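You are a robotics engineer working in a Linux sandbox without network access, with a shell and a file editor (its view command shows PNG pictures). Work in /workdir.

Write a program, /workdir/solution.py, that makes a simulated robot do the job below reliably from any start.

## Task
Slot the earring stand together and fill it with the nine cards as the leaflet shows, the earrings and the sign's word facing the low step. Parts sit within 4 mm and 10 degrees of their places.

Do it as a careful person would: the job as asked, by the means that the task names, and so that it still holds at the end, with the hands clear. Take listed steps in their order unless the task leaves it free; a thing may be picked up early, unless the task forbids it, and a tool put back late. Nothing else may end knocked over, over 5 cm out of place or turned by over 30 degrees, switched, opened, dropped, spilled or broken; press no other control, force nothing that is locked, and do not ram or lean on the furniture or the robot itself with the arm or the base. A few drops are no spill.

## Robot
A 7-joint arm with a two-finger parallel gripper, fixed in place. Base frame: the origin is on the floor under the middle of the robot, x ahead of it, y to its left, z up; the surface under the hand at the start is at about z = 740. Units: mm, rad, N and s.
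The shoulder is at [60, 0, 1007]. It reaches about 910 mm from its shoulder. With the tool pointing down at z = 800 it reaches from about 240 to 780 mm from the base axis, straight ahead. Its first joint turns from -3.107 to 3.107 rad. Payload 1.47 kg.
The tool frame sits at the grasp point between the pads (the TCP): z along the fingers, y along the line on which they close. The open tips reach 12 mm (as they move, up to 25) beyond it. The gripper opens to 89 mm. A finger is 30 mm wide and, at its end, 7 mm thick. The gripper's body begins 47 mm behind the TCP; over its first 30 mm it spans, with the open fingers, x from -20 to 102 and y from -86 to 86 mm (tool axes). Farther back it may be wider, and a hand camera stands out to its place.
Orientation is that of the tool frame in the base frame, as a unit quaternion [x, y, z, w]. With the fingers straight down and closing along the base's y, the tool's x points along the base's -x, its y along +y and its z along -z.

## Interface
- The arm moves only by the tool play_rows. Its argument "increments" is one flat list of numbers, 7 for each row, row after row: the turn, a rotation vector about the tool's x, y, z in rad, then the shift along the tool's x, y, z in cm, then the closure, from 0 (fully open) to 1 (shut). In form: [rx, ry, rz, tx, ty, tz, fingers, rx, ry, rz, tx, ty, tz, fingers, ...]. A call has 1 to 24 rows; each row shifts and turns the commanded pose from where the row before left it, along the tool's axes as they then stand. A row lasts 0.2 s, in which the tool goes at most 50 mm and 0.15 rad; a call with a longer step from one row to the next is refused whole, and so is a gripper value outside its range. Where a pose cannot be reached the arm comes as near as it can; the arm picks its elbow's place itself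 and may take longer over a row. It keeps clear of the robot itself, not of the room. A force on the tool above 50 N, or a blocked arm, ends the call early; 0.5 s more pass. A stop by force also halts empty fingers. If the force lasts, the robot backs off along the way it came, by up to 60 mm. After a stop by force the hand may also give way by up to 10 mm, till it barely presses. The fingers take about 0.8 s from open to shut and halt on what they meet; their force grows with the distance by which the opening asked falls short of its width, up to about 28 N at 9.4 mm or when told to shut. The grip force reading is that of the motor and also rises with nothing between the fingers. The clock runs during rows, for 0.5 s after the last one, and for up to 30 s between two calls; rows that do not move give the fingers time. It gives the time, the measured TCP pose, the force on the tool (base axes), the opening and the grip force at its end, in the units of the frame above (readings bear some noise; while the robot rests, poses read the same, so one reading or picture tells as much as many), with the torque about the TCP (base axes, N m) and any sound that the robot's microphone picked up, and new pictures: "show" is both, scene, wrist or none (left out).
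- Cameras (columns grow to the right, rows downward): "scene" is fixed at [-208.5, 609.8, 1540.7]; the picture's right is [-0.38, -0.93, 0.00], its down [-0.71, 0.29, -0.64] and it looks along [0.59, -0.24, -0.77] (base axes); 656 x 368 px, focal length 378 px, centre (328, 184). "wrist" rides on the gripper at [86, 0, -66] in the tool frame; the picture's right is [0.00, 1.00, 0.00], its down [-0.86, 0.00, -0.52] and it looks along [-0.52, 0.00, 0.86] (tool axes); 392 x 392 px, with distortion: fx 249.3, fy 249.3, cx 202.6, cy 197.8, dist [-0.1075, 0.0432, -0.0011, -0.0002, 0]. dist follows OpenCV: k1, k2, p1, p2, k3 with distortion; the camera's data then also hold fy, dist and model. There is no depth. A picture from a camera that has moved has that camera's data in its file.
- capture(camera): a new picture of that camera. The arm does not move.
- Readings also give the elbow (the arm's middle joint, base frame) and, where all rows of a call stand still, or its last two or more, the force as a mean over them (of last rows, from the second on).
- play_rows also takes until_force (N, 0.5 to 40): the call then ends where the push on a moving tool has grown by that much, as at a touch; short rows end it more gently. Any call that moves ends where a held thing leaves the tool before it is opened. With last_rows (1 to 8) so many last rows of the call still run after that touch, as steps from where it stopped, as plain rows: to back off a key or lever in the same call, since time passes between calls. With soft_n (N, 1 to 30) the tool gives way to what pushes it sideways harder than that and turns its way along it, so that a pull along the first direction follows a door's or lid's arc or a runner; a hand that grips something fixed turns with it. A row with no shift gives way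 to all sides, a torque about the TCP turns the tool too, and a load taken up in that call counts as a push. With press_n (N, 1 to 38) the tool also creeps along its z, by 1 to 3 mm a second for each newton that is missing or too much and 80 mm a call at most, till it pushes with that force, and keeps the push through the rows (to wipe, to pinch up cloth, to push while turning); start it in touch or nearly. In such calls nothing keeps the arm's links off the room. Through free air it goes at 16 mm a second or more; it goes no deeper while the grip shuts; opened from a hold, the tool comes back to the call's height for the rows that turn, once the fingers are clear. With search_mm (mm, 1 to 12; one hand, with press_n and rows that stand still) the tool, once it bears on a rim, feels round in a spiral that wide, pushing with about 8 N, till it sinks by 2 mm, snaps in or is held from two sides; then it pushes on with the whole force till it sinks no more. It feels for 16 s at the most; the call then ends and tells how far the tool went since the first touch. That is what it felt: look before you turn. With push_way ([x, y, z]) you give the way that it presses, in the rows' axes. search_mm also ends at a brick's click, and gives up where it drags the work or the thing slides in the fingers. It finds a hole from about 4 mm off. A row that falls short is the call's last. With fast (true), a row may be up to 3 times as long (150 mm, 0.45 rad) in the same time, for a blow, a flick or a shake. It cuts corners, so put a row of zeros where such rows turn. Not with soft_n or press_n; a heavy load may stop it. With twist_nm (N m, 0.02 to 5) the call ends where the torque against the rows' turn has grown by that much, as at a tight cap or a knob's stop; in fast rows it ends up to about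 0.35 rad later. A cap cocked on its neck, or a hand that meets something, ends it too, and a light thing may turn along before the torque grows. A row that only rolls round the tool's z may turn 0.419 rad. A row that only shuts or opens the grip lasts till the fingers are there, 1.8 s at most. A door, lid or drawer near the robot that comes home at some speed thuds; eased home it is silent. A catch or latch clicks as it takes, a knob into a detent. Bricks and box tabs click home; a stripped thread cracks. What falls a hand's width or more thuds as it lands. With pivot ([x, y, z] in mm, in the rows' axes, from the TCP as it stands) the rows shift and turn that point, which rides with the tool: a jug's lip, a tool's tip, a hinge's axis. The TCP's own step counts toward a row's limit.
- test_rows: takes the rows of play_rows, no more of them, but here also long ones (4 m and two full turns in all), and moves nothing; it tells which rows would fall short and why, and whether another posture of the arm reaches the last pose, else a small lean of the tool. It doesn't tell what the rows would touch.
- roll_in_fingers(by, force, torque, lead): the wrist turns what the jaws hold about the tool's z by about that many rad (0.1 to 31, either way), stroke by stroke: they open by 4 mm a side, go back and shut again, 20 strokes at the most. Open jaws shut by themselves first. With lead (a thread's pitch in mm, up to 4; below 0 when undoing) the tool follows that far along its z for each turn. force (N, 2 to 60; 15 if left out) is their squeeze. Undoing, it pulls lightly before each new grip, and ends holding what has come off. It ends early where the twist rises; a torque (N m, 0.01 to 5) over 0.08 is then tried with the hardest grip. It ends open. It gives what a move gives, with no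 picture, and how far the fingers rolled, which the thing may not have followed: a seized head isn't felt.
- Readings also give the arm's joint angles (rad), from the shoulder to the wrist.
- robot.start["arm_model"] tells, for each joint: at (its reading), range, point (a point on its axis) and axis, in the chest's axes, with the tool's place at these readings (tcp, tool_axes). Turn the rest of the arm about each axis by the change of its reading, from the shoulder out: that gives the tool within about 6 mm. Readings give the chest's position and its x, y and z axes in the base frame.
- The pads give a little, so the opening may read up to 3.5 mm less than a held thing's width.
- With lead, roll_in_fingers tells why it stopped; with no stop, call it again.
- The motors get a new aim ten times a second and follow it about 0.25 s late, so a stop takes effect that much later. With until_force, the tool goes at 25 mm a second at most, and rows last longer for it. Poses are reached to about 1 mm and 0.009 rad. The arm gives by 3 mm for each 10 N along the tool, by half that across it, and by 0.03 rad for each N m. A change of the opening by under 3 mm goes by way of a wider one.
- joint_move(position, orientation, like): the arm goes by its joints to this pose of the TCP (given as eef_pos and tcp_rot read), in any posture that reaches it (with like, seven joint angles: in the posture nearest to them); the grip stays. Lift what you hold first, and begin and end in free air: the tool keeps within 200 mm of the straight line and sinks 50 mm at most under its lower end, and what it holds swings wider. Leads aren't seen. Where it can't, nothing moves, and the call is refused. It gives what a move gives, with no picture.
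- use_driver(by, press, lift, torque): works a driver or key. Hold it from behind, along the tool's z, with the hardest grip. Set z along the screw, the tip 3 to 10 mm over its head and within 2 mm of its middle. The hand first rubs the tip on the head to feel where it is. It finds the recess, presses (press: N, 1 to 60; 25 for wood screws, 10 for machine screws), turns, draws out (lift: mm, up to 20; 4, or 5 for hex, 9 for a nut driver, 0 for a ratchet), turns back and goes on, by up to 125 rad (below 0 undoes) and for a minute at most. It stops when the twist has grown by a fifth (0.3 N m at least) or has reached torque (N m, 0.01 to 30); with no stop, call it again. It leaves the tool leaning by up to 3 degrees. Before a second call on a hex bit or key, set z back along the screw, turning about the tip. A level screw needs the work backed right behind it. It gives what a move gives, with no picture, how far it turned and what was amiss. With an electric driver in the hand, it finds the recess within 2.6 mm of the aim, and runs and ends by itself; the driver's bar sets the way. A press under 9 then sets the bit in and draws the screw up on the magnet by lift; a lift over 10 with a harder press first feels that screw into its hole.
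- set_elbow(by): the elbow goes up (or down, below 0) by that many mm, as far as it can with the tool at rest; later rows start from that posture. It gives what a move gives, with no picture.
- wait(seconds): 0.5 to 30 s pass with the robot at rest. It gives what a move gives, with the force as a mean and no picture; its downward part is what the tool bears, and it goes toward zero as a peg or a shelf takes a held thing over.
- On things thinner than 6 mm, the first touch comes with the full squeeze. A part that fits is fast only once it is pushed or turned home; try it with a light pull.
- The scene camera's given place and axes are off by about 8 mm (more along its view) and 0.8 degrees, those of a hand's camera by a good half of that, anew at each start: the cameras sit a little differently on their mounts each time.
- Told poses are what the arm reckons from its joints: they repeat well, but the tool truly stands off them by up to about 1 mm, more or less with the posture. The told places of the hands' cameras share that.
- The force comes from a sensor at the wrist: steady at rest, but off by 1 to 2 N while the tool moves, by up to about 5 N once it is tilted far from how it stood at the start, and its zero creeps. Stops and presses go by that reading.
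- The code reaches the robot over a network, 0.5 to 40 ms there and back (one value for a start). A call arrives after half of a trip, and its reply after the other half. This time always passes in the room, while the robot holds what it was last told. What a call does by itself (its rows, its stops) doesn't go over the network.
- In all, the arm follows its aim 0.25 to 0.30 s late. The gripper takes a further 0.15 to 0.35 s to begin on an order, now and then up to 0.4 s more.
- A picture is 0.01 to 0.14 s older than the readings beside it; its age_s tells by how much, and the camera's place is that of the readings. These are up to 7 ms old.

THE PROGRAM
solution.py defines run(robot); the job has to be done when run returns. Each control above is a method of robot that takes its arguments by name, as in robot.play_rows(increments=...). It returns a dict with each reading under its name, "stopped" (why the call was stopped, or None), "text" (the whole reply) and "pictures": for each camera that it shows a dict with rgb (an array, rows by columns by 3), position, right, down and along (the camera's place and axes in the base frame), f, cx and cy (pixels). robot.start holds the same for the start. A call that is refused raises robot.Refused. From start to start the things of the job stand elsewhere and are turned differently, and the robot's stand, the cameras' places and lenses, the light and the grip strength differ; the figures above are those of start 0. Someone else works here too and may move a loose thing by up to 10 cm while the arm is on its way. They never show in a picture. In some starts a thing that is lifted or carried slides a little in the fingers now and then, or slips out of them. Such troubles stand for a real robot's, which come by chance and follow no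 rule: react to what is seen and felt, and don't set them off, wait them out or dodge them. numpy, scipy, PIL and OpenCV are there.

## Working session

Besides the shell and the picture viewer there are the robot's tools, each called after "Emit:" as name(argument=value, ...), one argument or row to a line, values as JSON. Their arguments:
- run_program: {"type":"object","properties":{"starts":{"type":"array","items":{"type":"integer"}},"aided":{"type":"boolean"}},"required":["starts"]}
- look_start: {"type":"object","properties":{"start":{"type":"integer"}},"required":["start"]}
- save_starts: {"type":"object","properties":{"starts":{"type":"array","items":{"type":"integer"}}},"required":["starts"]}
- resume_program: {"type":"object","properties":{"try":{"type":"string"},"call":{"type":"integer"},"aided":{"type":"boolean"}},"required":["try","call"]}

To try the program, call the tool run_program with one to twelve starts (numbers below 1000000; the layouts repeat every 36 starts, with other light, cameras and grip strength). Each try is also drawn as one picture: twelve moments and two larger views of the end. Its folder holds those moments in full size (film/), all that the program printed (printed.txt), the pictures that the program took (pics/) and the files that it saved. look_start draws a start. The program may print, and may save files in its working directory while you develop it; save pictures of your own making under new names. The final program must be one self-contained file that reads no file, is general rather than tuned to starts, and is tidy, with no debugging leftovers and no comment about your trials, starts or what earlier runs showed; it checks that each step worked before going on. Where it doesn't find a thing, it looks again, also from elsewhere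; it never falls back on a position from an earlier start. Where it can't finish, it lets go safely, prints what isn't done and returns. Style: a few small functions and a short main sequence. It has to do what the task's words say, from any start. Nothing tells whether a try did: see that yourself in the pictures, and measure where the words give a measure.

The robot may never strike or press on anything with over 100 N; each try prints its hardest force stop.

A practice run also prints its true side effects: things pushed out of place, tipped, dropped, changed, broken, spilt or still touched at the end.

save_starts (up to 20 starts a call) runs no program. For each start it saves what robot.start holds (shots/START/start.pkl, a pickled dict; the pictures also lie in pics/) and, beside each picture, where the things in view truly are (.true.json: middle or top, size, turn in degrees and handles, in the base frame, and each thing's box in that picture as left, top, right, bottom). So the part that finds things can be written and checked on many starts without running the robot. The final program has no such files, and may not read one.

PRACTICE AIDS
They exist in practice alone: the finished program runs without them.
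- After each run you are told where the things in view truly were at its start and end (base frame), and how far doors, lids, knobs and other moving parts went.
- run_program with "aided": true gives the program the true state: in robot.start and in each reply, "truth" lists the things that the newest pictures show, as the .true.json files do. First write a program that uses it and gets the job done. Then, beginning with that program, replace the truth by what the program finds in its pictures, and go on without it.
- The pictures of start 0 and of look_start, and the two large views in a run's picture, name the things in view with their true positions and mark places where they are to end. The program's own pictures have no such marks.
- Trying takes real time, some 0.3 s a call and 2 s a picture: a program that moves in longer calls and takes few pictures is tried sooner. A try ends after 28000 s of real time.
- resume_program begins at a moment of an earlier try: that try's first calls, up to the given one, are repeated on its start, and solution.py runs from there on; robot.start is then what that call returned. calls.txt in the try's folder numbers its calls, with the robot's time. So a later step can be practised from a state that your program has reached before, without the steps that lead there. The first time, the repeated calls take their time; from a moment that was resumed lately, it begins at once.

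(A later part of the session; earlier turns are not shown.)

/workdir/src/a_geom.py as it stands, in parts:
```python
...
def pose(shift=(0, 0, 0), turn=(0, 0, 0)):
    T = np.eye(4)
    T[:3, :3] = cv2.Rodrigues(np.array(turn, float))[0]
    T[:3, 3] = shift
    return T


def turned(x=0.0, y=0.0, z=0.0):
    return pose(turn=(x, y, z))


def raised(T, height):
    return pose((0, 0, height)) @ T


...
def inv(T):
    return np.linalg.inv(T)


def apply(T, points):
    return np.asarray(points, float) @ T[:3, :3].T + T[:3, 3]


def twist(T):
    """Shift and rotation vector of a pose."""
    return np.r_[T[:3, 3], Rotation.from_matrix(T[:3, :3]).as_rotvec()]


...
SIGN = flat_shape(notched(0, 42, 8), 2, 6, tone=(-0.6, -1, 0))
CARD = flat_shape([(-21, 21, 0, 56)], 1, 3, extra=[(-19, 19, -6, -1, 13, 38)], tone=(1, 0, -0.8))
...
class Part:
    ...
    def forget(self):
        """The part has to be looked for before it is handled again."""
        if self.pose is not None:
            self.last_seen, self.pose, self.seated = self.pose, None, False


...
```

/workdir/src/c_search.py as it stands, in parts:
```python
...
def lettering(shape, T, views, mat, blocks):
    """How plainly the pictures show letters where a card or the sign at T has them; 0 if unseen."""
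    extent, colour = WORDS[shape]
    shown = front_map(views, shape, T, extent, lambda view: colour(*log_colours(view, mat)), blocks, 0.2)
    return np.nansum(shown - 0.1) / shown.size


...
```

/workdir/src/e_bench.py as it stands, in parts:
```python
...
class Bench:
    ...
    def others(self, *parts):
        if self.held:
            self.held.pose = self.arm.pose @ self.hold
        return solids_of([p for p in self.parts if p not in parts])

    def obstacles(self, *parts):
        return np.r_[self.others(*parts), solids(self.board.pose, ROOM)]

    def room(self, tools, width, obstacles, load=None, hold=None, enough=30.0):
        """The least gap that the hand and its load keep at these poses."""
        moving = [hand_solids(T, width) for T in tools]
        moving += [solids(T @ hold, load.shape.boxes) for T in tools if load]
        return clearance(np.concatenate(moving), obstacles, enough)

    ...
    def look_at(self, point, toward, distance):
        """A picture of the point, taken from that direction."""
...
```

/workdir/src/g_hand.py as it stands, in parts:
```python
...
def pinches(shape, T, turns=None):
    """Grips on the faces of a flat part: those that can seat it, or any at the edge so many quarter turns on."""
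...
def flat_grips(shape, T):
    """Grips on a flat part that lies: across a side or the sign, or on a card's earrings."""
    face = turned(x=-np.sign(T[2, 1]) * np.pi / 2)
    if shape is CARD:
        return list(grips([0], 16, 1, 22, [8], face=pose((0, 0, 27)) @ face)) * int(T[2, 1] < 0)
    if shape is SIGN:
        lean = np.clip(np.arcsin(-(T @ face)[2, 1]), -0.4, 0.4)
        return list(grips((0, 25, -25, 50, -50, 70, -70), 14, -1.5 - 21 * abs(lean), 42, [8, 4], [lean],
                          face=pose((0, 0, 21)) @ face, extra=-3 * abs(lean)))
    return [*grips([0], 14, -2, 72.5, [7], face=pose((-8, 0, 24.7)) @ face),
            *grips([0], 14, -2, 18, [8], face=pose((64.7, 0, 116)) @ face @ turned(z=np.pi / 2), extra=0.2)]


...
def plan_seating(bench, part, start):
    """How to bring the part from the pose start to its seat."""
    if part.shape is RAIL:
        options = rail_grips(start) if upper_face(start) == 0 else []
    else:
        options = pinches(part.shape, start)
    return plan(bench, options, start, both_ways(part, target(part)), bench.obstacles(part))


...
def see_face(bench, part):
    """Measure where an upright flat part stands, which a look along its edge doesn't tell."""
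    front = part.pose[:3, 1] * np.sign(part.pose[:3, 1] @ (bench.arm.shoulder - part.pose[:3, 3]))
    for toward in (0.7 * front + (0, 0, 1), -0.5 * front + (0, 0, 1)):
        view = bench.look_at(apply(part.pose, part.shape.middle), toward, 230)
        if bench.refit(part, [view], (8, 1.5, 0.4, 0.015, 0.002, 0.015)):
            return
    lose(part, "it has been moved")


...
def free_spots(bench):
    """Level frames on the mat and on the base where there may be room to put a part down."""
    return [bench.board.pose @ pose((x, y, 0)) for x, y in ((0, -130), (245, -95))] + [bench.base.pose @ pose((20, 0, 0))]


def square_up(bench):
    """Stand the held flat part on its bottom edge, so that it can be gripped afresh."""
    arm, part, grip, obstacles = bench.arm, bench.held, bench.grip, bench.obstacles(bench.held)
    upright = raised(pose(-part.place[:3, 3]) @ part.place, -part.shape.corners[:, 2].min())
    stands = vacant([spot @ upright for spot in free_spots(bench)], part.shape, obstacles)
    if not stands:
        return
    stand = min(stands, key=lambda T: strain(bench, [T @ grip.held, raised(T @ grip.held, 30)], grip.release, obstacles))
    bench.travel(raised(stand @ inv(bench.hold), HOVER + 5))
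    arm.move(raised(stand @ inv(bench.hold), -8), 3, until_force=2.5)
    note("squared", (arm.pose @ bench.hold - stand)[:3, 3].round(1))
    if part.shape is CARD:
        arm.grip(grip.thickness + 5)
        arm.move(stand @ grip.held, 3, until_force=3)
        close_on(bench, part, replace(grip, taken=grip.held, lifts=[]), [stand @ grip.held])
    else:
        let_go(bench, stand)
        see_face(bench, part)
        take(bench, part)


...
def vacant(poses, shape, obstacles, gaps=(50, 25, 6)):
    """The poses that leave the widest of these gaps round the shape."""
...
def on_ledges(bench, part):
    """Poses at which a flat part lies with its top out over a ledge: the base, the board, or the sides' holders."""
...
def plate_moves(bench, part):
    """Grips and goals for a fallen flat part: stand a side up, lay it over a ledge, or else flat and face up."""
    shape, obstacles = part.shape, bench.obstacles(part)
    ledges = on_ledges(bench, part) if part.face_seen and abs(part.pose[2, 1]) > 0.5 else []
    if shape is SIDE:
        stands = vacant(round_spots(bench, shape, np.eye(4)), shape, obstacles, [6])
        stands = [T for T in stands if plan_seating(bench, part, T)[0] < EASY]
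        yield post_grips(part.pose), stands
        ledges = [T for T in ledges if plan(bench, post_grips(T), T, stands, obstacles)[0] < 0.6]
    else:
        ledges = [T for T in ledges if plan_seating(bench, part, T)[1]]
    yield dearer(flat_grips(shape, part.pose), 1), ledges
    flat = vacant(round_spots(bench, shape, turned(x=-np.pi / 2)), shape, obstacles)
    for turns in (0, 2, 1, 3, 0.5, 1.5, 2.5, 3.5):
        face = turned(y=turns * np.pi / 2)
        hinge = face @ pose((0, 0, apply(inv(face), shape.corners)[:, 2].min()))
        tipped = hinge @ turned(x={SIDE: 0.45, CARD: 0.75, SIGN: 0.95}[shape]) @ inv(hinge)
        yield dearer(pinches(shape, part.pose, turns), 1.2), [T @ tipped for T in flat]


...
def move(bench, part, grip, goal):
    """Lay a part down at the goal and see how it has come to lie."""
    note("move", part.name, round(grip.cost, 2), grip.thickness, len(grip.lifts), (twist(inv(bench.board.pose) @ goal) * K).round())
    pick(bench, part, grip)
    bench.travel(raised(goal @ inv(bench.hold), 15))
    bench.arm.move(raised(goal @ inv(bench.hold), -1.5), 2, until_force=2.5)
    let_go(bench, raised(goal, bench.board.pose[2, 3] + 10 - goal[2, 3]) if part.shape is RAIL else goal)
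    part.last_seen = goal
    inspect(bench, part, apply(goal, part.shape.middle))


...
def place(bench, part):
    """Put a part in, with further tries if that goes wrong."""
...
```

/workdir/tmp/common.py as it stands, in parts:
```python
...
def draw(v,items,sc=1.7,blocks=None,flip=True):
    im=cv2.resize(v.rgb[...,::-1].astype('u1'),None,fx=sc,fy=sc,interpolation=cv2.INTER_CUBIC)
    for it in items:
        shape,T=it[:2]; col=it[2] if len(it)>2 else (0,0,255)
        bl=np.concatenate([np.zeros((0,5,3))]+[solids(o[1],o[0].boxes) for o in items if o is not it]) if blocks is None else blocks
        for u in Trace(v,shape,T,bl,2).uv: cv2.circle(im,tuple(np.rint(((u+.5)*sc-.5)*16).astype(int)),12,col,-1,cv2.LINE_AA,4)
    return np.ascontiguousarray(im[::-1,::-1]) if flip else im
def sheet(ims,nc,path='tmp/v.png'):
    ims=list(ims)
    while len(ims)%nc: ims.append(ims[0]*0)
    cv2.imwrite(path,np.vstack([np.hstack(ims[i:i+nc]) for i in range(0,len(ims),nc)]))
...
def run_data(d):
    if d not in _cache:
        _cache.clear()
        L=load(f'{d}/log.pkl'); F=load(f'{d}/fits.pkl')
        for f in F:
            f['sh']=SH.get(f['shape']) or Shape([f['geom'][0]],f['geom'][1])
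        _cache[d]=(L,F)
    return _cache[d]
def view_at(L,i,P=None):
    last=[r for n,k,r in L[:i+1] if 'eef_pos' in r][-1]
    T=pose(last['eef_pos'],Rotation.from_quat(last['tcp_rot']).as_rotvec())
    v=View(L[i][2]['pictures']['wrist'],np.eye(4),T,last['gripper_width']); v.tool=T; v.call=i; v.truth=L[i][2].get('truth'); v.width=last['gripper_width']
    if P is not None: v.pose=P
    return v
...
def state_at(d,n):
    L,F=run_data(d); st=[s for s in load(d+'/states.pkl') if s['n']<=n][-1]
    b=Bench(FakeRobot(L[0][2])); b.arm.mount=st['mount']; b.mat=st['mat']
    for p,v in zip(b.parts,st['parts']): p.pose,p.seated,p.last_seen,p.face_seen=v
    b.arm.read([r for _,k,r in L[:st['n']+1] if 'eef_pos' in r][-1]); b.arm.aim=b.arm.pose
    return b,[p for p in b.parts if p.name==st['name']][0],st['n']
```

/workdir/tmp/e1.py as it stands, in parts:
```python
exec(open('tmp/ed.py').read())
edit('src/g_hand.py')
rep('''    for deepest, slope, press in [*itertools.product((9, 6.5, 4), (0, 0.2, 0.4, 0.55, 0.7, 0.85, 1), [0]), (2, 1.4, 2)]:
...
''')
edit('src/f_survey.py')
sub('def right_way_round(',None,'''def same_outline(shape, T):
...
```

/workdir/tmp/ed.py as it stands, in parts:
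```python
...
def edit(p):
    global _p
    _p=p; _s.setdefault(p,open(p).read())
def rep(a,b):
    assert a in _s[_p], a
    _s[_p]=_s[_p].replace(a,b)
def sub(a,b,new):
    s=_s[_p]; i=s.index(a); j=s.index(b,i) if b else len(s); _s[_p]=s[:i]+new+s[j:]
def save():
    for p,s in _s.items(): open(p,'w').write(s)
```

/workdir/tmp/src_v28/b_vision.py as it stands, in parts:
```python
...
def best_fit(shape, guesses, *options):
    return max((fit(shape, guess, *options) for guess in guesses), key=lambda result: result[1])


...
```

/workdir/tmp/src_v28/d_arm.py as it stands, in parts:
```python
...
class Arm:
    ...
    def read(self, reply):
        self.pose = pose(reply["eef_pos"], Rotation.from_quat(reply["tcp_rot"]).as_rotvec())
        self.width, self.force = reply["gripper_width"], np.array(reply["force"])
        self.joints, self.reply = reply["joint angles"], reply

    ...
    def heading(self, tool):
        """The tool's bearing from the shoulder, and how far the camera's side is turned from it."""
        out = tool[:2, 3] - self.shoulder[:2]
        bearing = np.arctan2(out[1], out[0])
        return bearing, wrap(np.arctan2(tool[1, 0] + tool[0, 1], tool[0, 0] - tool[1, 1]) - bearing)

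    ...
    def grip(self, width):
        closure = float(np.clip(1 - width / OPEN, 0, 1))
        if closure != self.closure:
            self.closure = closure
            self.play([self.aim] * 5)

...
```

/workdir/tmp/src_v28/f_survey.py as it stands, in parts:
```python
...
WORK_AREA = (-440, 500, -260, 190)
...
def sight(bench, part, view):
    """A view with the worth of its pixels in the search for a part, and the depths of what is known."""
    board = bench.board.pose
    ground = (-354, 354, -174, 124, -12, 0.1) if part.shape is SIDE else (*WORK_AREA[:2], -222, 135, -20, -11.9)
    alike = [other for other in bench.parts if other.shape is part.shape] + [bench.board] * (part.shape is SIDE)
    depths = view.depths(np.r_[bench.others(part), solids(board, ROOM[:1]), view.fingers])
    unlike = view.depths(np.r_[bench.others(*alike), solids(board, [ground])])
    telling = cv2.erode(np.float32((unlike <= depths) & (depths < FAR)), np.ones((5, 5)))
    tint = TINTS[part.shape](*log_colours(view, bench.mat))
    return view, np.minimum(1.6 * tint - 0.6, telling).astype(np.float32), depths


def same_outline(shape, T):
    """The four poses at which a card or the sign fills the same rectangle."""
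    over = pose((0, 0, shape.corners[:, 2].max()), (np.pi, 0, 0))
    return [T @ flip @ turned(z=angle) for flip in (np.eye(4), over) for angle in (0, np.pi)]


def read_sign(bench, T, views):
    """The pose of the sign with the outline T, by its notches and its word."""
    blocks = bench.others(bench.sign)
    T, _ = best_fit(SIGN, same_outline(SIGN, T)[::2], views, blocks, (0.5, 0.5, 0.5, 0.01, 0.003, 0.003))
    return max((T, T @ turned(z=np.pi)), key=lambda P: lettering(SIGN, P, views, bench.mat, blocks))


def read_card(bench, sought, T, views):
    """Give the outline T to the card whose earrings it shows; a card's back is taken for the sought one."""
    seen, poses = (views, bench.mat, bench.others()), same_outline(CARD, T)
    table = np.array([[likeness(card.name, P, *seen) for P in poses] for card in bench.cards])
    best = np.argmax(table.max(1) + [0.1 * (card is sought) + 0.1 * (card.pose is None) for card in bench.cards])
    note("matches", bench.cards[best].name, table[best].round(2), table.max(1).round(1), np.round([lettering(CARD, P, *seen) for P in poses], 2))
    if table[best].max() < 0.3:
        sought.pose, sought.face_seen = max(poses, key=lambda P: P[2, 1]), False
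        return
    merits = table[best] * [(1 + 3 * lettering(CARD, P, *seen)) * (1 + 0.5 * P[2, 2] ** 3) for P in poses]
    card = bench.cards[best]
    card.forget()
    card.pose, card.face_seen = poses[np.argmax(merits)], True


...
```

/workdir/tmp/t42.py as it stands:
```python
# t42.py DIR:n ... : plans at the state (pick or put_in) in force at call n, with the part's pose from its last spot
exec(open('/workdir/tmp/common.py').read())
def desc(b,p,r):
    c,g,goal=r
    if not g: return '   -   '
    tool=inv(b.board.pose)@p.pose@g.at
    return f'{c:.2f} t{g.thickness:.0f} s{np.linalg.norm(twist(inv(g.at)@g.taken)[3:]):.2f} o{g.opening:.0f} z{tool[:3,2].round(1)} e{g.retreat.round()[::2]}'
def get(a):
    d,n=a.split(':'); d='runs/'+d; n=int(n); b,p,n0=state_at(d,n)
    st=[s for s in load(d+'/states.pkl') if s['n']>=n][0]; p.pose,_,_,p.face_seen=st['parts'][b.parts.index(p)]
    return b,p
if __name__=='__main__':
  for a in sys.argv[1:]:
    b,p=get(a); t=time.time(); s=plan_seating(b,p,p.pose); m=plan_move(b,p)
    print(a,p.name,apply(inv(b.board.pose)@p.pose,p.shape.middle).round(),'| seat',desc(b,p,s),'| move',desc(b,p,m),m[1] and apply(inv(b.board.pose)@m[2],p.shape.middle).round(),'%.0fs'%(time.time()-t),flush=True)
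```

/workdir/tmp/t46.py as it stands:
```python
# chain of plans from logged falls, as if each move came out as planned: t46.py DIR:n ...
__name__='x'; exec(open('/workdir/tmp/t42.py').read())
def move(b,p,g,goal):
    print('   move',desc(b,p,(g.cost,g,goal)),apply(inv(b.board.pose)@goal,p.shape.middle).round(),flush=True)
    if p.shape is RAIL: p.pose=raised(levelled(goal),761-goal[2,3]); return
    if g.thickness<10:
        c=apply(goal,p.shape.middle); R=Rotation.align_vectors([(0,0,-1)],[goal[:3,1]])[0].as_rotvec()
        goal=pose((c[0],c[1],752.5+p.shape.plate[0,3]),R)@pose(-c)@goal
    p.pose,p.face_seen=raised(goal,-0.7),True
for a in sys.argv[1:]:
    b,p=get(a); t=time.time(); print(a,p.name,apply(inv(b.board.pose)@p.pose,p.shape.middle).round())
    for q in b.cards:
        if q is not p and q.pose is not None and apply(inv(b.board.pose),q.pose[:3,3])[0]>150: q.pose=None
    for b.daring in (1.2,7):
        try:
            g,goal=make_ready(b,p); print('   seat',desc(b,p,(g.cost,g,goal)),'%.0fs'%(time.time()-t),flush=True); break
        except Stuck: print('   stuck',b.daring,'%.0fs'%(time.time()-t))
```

```bash
cd /workdir && python - <<'EOF'
exec(open('tmp/ed.py').read())
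edit('src/g_hand.py')
rep("        options = pinches(part.shape, start)\n","        options = [grip for grip in pinches(part.shape, start) if part.shape is CARD or not grip.lifts]\n")
rep('''def square_up(bench):''','''def footings(bench, part):
    """Poses at which a flat part can stand on its bottom edge, facing as it does in its place."""
    upright = raised(pose(-part.place[:3, 3]) @ part.place, -part.shape.corners[:, 2].min())
    return vacant([spot @ upright for spot in free_spots(bench)], part.shape, bench.obstacles(part))


def square_up(bench):''')
rep("""    upright = raised(pose(-part.place[:3, 3]) @ part.place, -part.shape.corners[:, 2].min())
    stands = vacant([spot @ upright for spot in free_spots(bench)], part.shape, obstacles)
""","""    stands = footings(bench, part)
""")
rep("""    else:
        ledges = [T for T in ledges if plan_seating(bench, part, T)[1]]
""","""    if shape is SIGN and part.pose[2, 2] < 0.95:
        yield pinches(shape, part.pose), footings(bench, part)
""")
rep("raised(goal @ inv(bench.hold), -1.5), 2,","raised(goal @ inv(bench.hold), -5 if grip.lifts else -1.5), 2,")
rep("stand a side up, lay it over a ledge","stand it up, lay it over a ledge")
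save()
EOF
sed -i 's/    if g.thickness<10:/    if g.thickness<10 and goal[2,2]<0.99:/' tmp/t46.py
export OMP_NUM_THREADS=1; python tmp/t46.py 039_start73:626 039_start99:875 034_start135:806 > tmp/o1.txt 2>&1 & grep -n "capture" runs/039_start72/calls.txt | awk -F: '$1>768 && $1<=779' | cut -d: -f1 | tr '\n' ' ';  grep -n "capture" runs/039_start107/calls.txt | awk -F: '$1>610 && $1<=621' | cut -d: -f1 | tr '\n' ' '; python - <<'EOF'
exec(open('/workdir/tmp/common.py').read())
ims=[]
for d,n in (('runs/039_start72',779),('runs/039_start107',621)):
    L,F=run_data(d); fs=[f for f in F if f['n']==n and f['who']=='spot']; f=max(fs,key=lambda f:f['score'])
    for g in fs: print((twist(inv(g['board'])@g['T'])*K).round(),round(g['score'],2))
    ims+=[draw(view_at(L,c,P),[(SIGN,f['T'])],1.2,f['blocks'],False) for c,P in f['views']]
sheet(ims,3)
EOF
wait; cat tmp/o1.txt
```

```text
770 772 774 777 779 611 613 615 618 621 [-198.   35.   45.    3. -175.  -17.] 0.4
[-209.   42.    5.   -5.   17. -177.] 0.45
[-198.   35.   45. -169.   -3.    7.] 0.4
[-217.   34.   47. -169.   -3.    7.] 0.39
[ -3.  63. 214.   1.   1.   0.] 0.23
[-162.   48.    1.  -65.   75.  -74.] 0.33
[-163.   41.    1.   73.   63.   64.] 0.3
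[-163.   41.    1.   73.   63.   64.] 0.31
[-163.   41.    0.   73.   62.   65.] 0.29
[-96.  66. 215.   4.   0.   0.] 0.22
039_start73:626 sign [-189.   61.   17.]
   move 2.00 t4 s0.85 o20 z[-0.1  0.6 -0.8] e[  0. -52.] [   0. -124.   24.]
   stuck 1.2 13s
   stuck 7 21s
039_start99:875 sign [-232.    8.    2.]
   stuck 1.2 9s
   stuck 7 18s
034_start135:806 sign [-231.   31.    8.]
   move 1.78 t42 s0.37 o58 z[-0.4 -0.  -0.9] e[0. 0.] [245.  27.  16.]
   move 1.13 t4 s0.85 o17 z[-0.   0.7 -0.8] e[ 0. 52.] [   0. -130.   15.]
   seat 0.41 t4 s0.00 o24 z[-0.4  0.  -0.9] e[ 0. 52.] 9s
```

View /workdir/tmp/v.png

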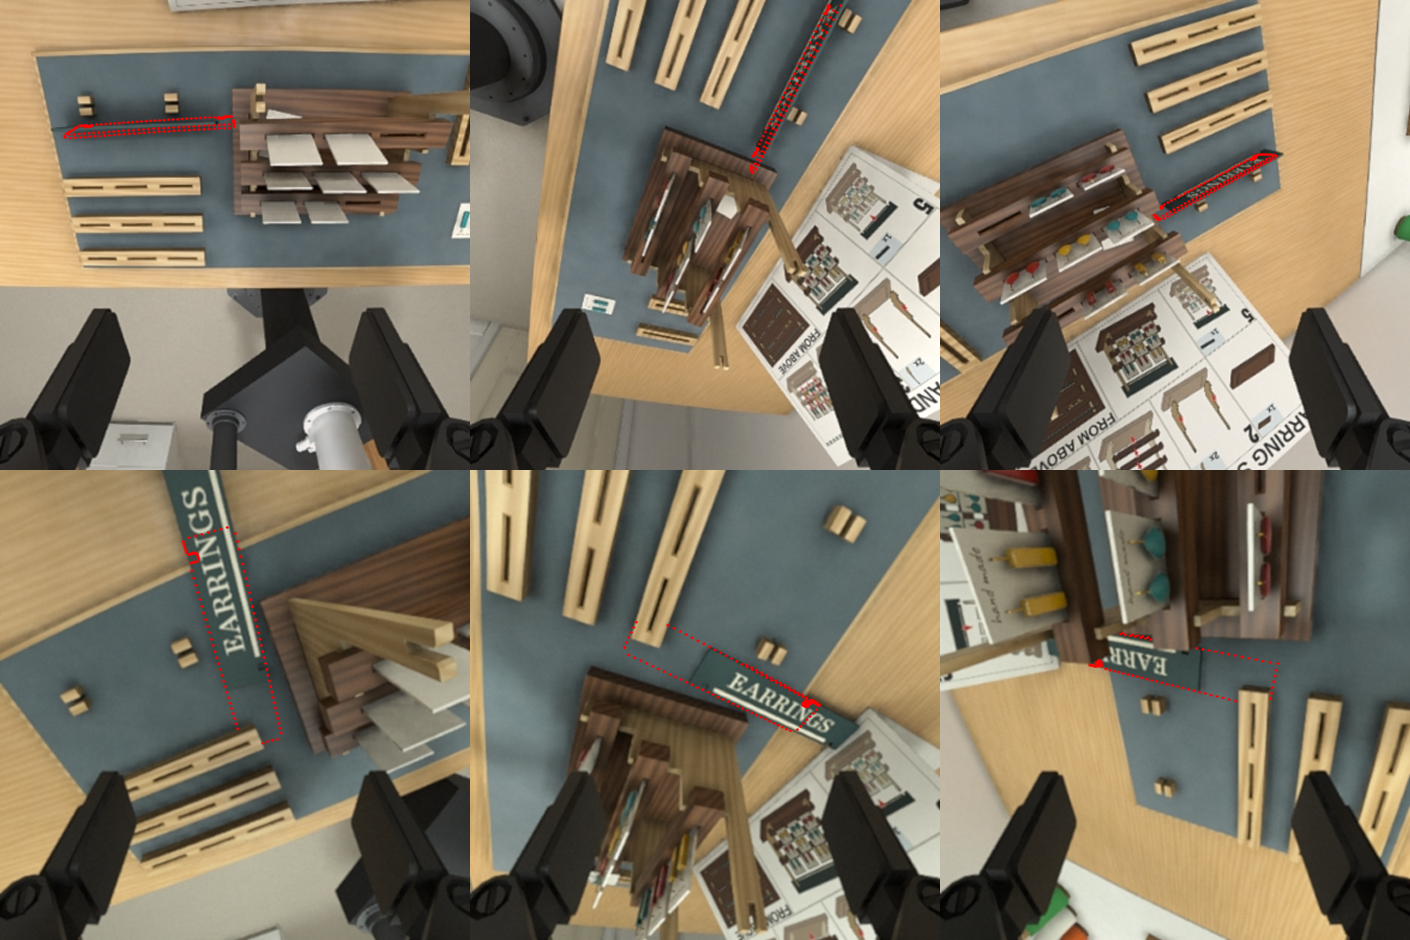

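```bash
cd /workdir && python - <<'EOF'
exec(open('tmp/ed.py').read())
edit('src/f_survey.py')
sub("def read_sign","def read_card",'''def near_face(bench, T):
    """The way that a flat part's face toward the robot looks."""
    return T[:3, 1] * np.sign(T[:3, 1] @ (bench.arm.shoulder - T[:3, 3]))


def read_sign(bench, T, views):
    """The pose of the sign with about the outline T, by its ends, its notches and its word."""
    blocks = bench.others(bench.sign)
    views = views + [bench.look_at(apply(T, SIGN.middle), 0.9 * near_face(bench, T) + (0, 0, 1), 230)]
    slid = [P @ pose((x, 0, 0)) for P in same_outline(SIGN, T)[::2] for x in range(-80, 81, 8)]
    T, _ = best_fit(SIGN, slid, views, blocks, (4, 2.5, 2.5, 0.1, 0.01, 0.02), SIGN.middle)
    T, _ = best_fit(SIGN, same_outline(SIGN, T)[::2], views, blocks, (1, 1, 1, 0.05, 0.005, 0.005), SIGN.middle)
    return max((T, T @ turned(z=np.pi)), key=lambda P: lettering(SIGN, P, views, bench.mat, blocks))


''')
rep("(*WORK_AREA[:2], -222, 135, -20, -11.9)","(*WORK_AREA[:2], -222, 150, -20, -11.9)")
save()
edit('src/g_hand.py')
rep("    front = part.pose[:3, 1] * np.sign(part.pose[:3, 1] @ (bench.arm.shoulder - part.pose[:3, 3]))\n","    front = near_face(bench, part.pose)\n")
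save()
EOF
cat > tmp/t47.py <<'EOF'
exec(open('/workdir/tmp/common.py').read())
for a in sys.argv[1:]:
    d,n,extra=a.split(':'); d='runs/'+d; n=int(n); b,p,_=state_at(d,n); L,F=run_data(d); p.forget()
    f=max([f for f in F if f['n']==n and f['who']=='spot'],key=lambda f:f['score'])
    v=view_at(L,int(extra)); v.pose=v.told@b.arm.mount; b.look_at=lambda *a:v; t=time.time()
    T=read_sign(b,f['T'],[view_at(L,c,P) for c,P in f['views']])
    print(a,apply(inv(b.board.pose)@T,(0,0,21)).round(),T[2,:3].round(2),round(time.time()-t),[(apply(inv(b.board.pose),x['centre']).round(),x['tilt']) for x in L[n][2]['truth'] if 'sign' in x['name']])
EOF
cat > tmp/t48.py <<'EOF'
__name__='x'; exec(open('/workdir/tmp/t42.py').read())
b,p=get('039_start99:875')
for q in b.cards:
    if not q.seated: q.pose=None
ob=b.obstacles(p); Ls=on_ledges(b,p); print(len(Ls),apply(inv(b.board.pose),b.arm.shoulder))
rows=[]
for g in flat_grips(SIGN,p.pose):
    t=[p.pose@g.above,p.pose@g.at]
    for goal in Ls:
        l=[goal@g.held,raised(goal@g.held,30)]
        r=[min(map(b.arm.spare_reach,t)),b.room(t,g.opening,ob,enough=3),min(map(b.arm.spare_reach,l)),b.room(l,g.release,ob,enough=3)]
        rows.append((g.cost+max(4-r[0],0)+max(4-r[2],0)+max(2.5-r[1],0)+max(2.5-r[3],0),g.cost,*r,b.arm.heading(t[1])[1],b.arm.heading(l[0])[1],g.held[0,2],g.opening))
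for r in sorted(rows)[:4]: print(np.round(r,2))
EOF
export OMP_NUM_THREADS=1; python tmp/t48.py & python tmp/t47.py 039_start72:779:768 039_start107:621:611 034_start100:634:623 2>&1 | tail -5; wait
```

```text
2 [ 147.18810851 -622.34695633  254.02729354]
[ 7.67  0.41 13.42 -4.75 14.87  3.    1.03  1.72 -0.15 50.  ]
[ 7.67  0.41 13.42 -4.75 63.56  3.    1.03  1.73 -0.15 50.  ]
[ 7.75  0.49 13.42 -4.75 14.87  3.   -2.11 -1.43 -0.15 50.  ]
[ 7.75  0.49 13.42 -4.75 63.56  3.   -2.11 -1.41 -0.15 50.  ]
Traceback (most recent call last):
  File "/workdir/tmp/t47.py", line 5, in <module>
    v=view_at(L,int(extra)); v.pose=v.told@b.arm.mount; b.look_at=lambda *a:v; t=time.time()
  File "<string>", line 49, in view_at
KeyError: 'wrist'
```

```bash
cd /workdir && python - <<'EOF'
exec(open('tmp/ed.py').read())
edit('src/g_hand.py')
rep("((0, -130), (245, -95))","((262, -100), (0, -135))")
rep("(0, 25, -25, 50, -50, 70, -70)","(0, 25, -25, 50, -50, 75, -75, 96, -96)")
save()
EOF
export OMP_NUM_THREADS=1; python tmp/t46.py 039_start73:626 039_start99:875 > tmp/o1.txt 2>&1 & python tmp/t47.py 039_start72:779:770 039_start107:621:611 034_start100:634:$(grep -n "capture" runs/034_start100/calls.txt | awk -F: '$1>618{print $1; exit}') 2>&1 | tail -5; wait; cat tmp/o1.txt
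```

```text
Traceback (most recent call last):
  File "/workdir/tmp/t47.py", line 5, in <module>
    v=view_at(L,int(extra)); v.pose=v.told@b.arm.mount; b.look_at=lambda *a:v; t=time.time()
  File "<string>", line 49, in view_at
KeyError: 'wrist'
039_start73:626 sign [-189.   61.   17.]
   move 2.00 t4 s0.85 o20 z[-0.1  0.6 -0.8] e[  0. -52.] [262. -94.  24.]
   move 1.04 t42 s0.00 o58 z[-0. -0. -1.] e[0. 0.] [245.  77.  16.]
   move 1.13 t4 s0.85 o17 z[-0.   0.7 -0.8] e[ 0. 52.] [   0. -135.   15.]
   seat 0.56 t4 s0.00 o24 z[-0.6  0.  -0.8] e[ 0. 52.] 15s
039_start99:875 sign [-232.    8.    2.]
   stuck 1.2 10s
   stuck 7 20s
```

```bash
cd /workdir && cp -r src tmp/src_v29 && wc -l src/*.py && cat tmp/build.sh && cat tmp/t47.py
```

```text
  256 src/a_geom.py
  202 src/b_vision.py
  191 src/c_search.py
  128 src/d_arm.py
  127 src/e_bench.py
  279 src/f_survey.py
  578 src/g_hand.py
 1761 total
cd /workdir; cat src/*.py tmp/dbg.py > solution.py; python -m pyflakes solution.py 2>/dev/null | head
exec(open('/workdir/tmp/common.py').read())
for a in sys.argv[1:]:
    d,n,extra=a.split(':'); d='runs/'+d; n=int(n); b,p,_=state_at(d,n); L,F=run_data(d); p.forget()
    f=max([f for f in F if f['n']==n and f['who']=='spot'],key=lambda f:f['score'])
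    v=view_at(L,int(extra)); v.pose=v.told@b.arm.mount; b.look_at=lambda *a:v; t=time.time()
    T=read_sign(b,f['T'],[view_at(L,c,P) for c,P in f['views']])
    print(a,apply(inv(b.board.pose)@T,(0,0,21)).round(),T[2,:3].round(2),round(time.time()-t),[(apply(inv(b.board.pose),x['centre']).round(),x['tilt']) for x in L[n][2]['truth'] if 'sign' in x['name']])
```

```bash
cd /workdir && OMP_NUM_THREADS=1 timeout 500 python tmp/t47.py 039_start72:779:779 039_start107:621:621 034_start100:634:634 2>&1 | tail -20
```

```text
039_start72:779:779 [-164.   41.   21.] [-0.05  0.2   0.98] 8 [(array([-229.,   39.,   20.]), 0)]
039_start107:621:621 [-132.  111.    2.] [ 0. -1.  0.] 6 [(array([-132.,  112.,    1.]), 90)]
034_start100:634:634 [-185.   32.   26.] [-0.01  0.22  0.98] 7 [(array([-225.,   36.,   20.]), 0)]
```

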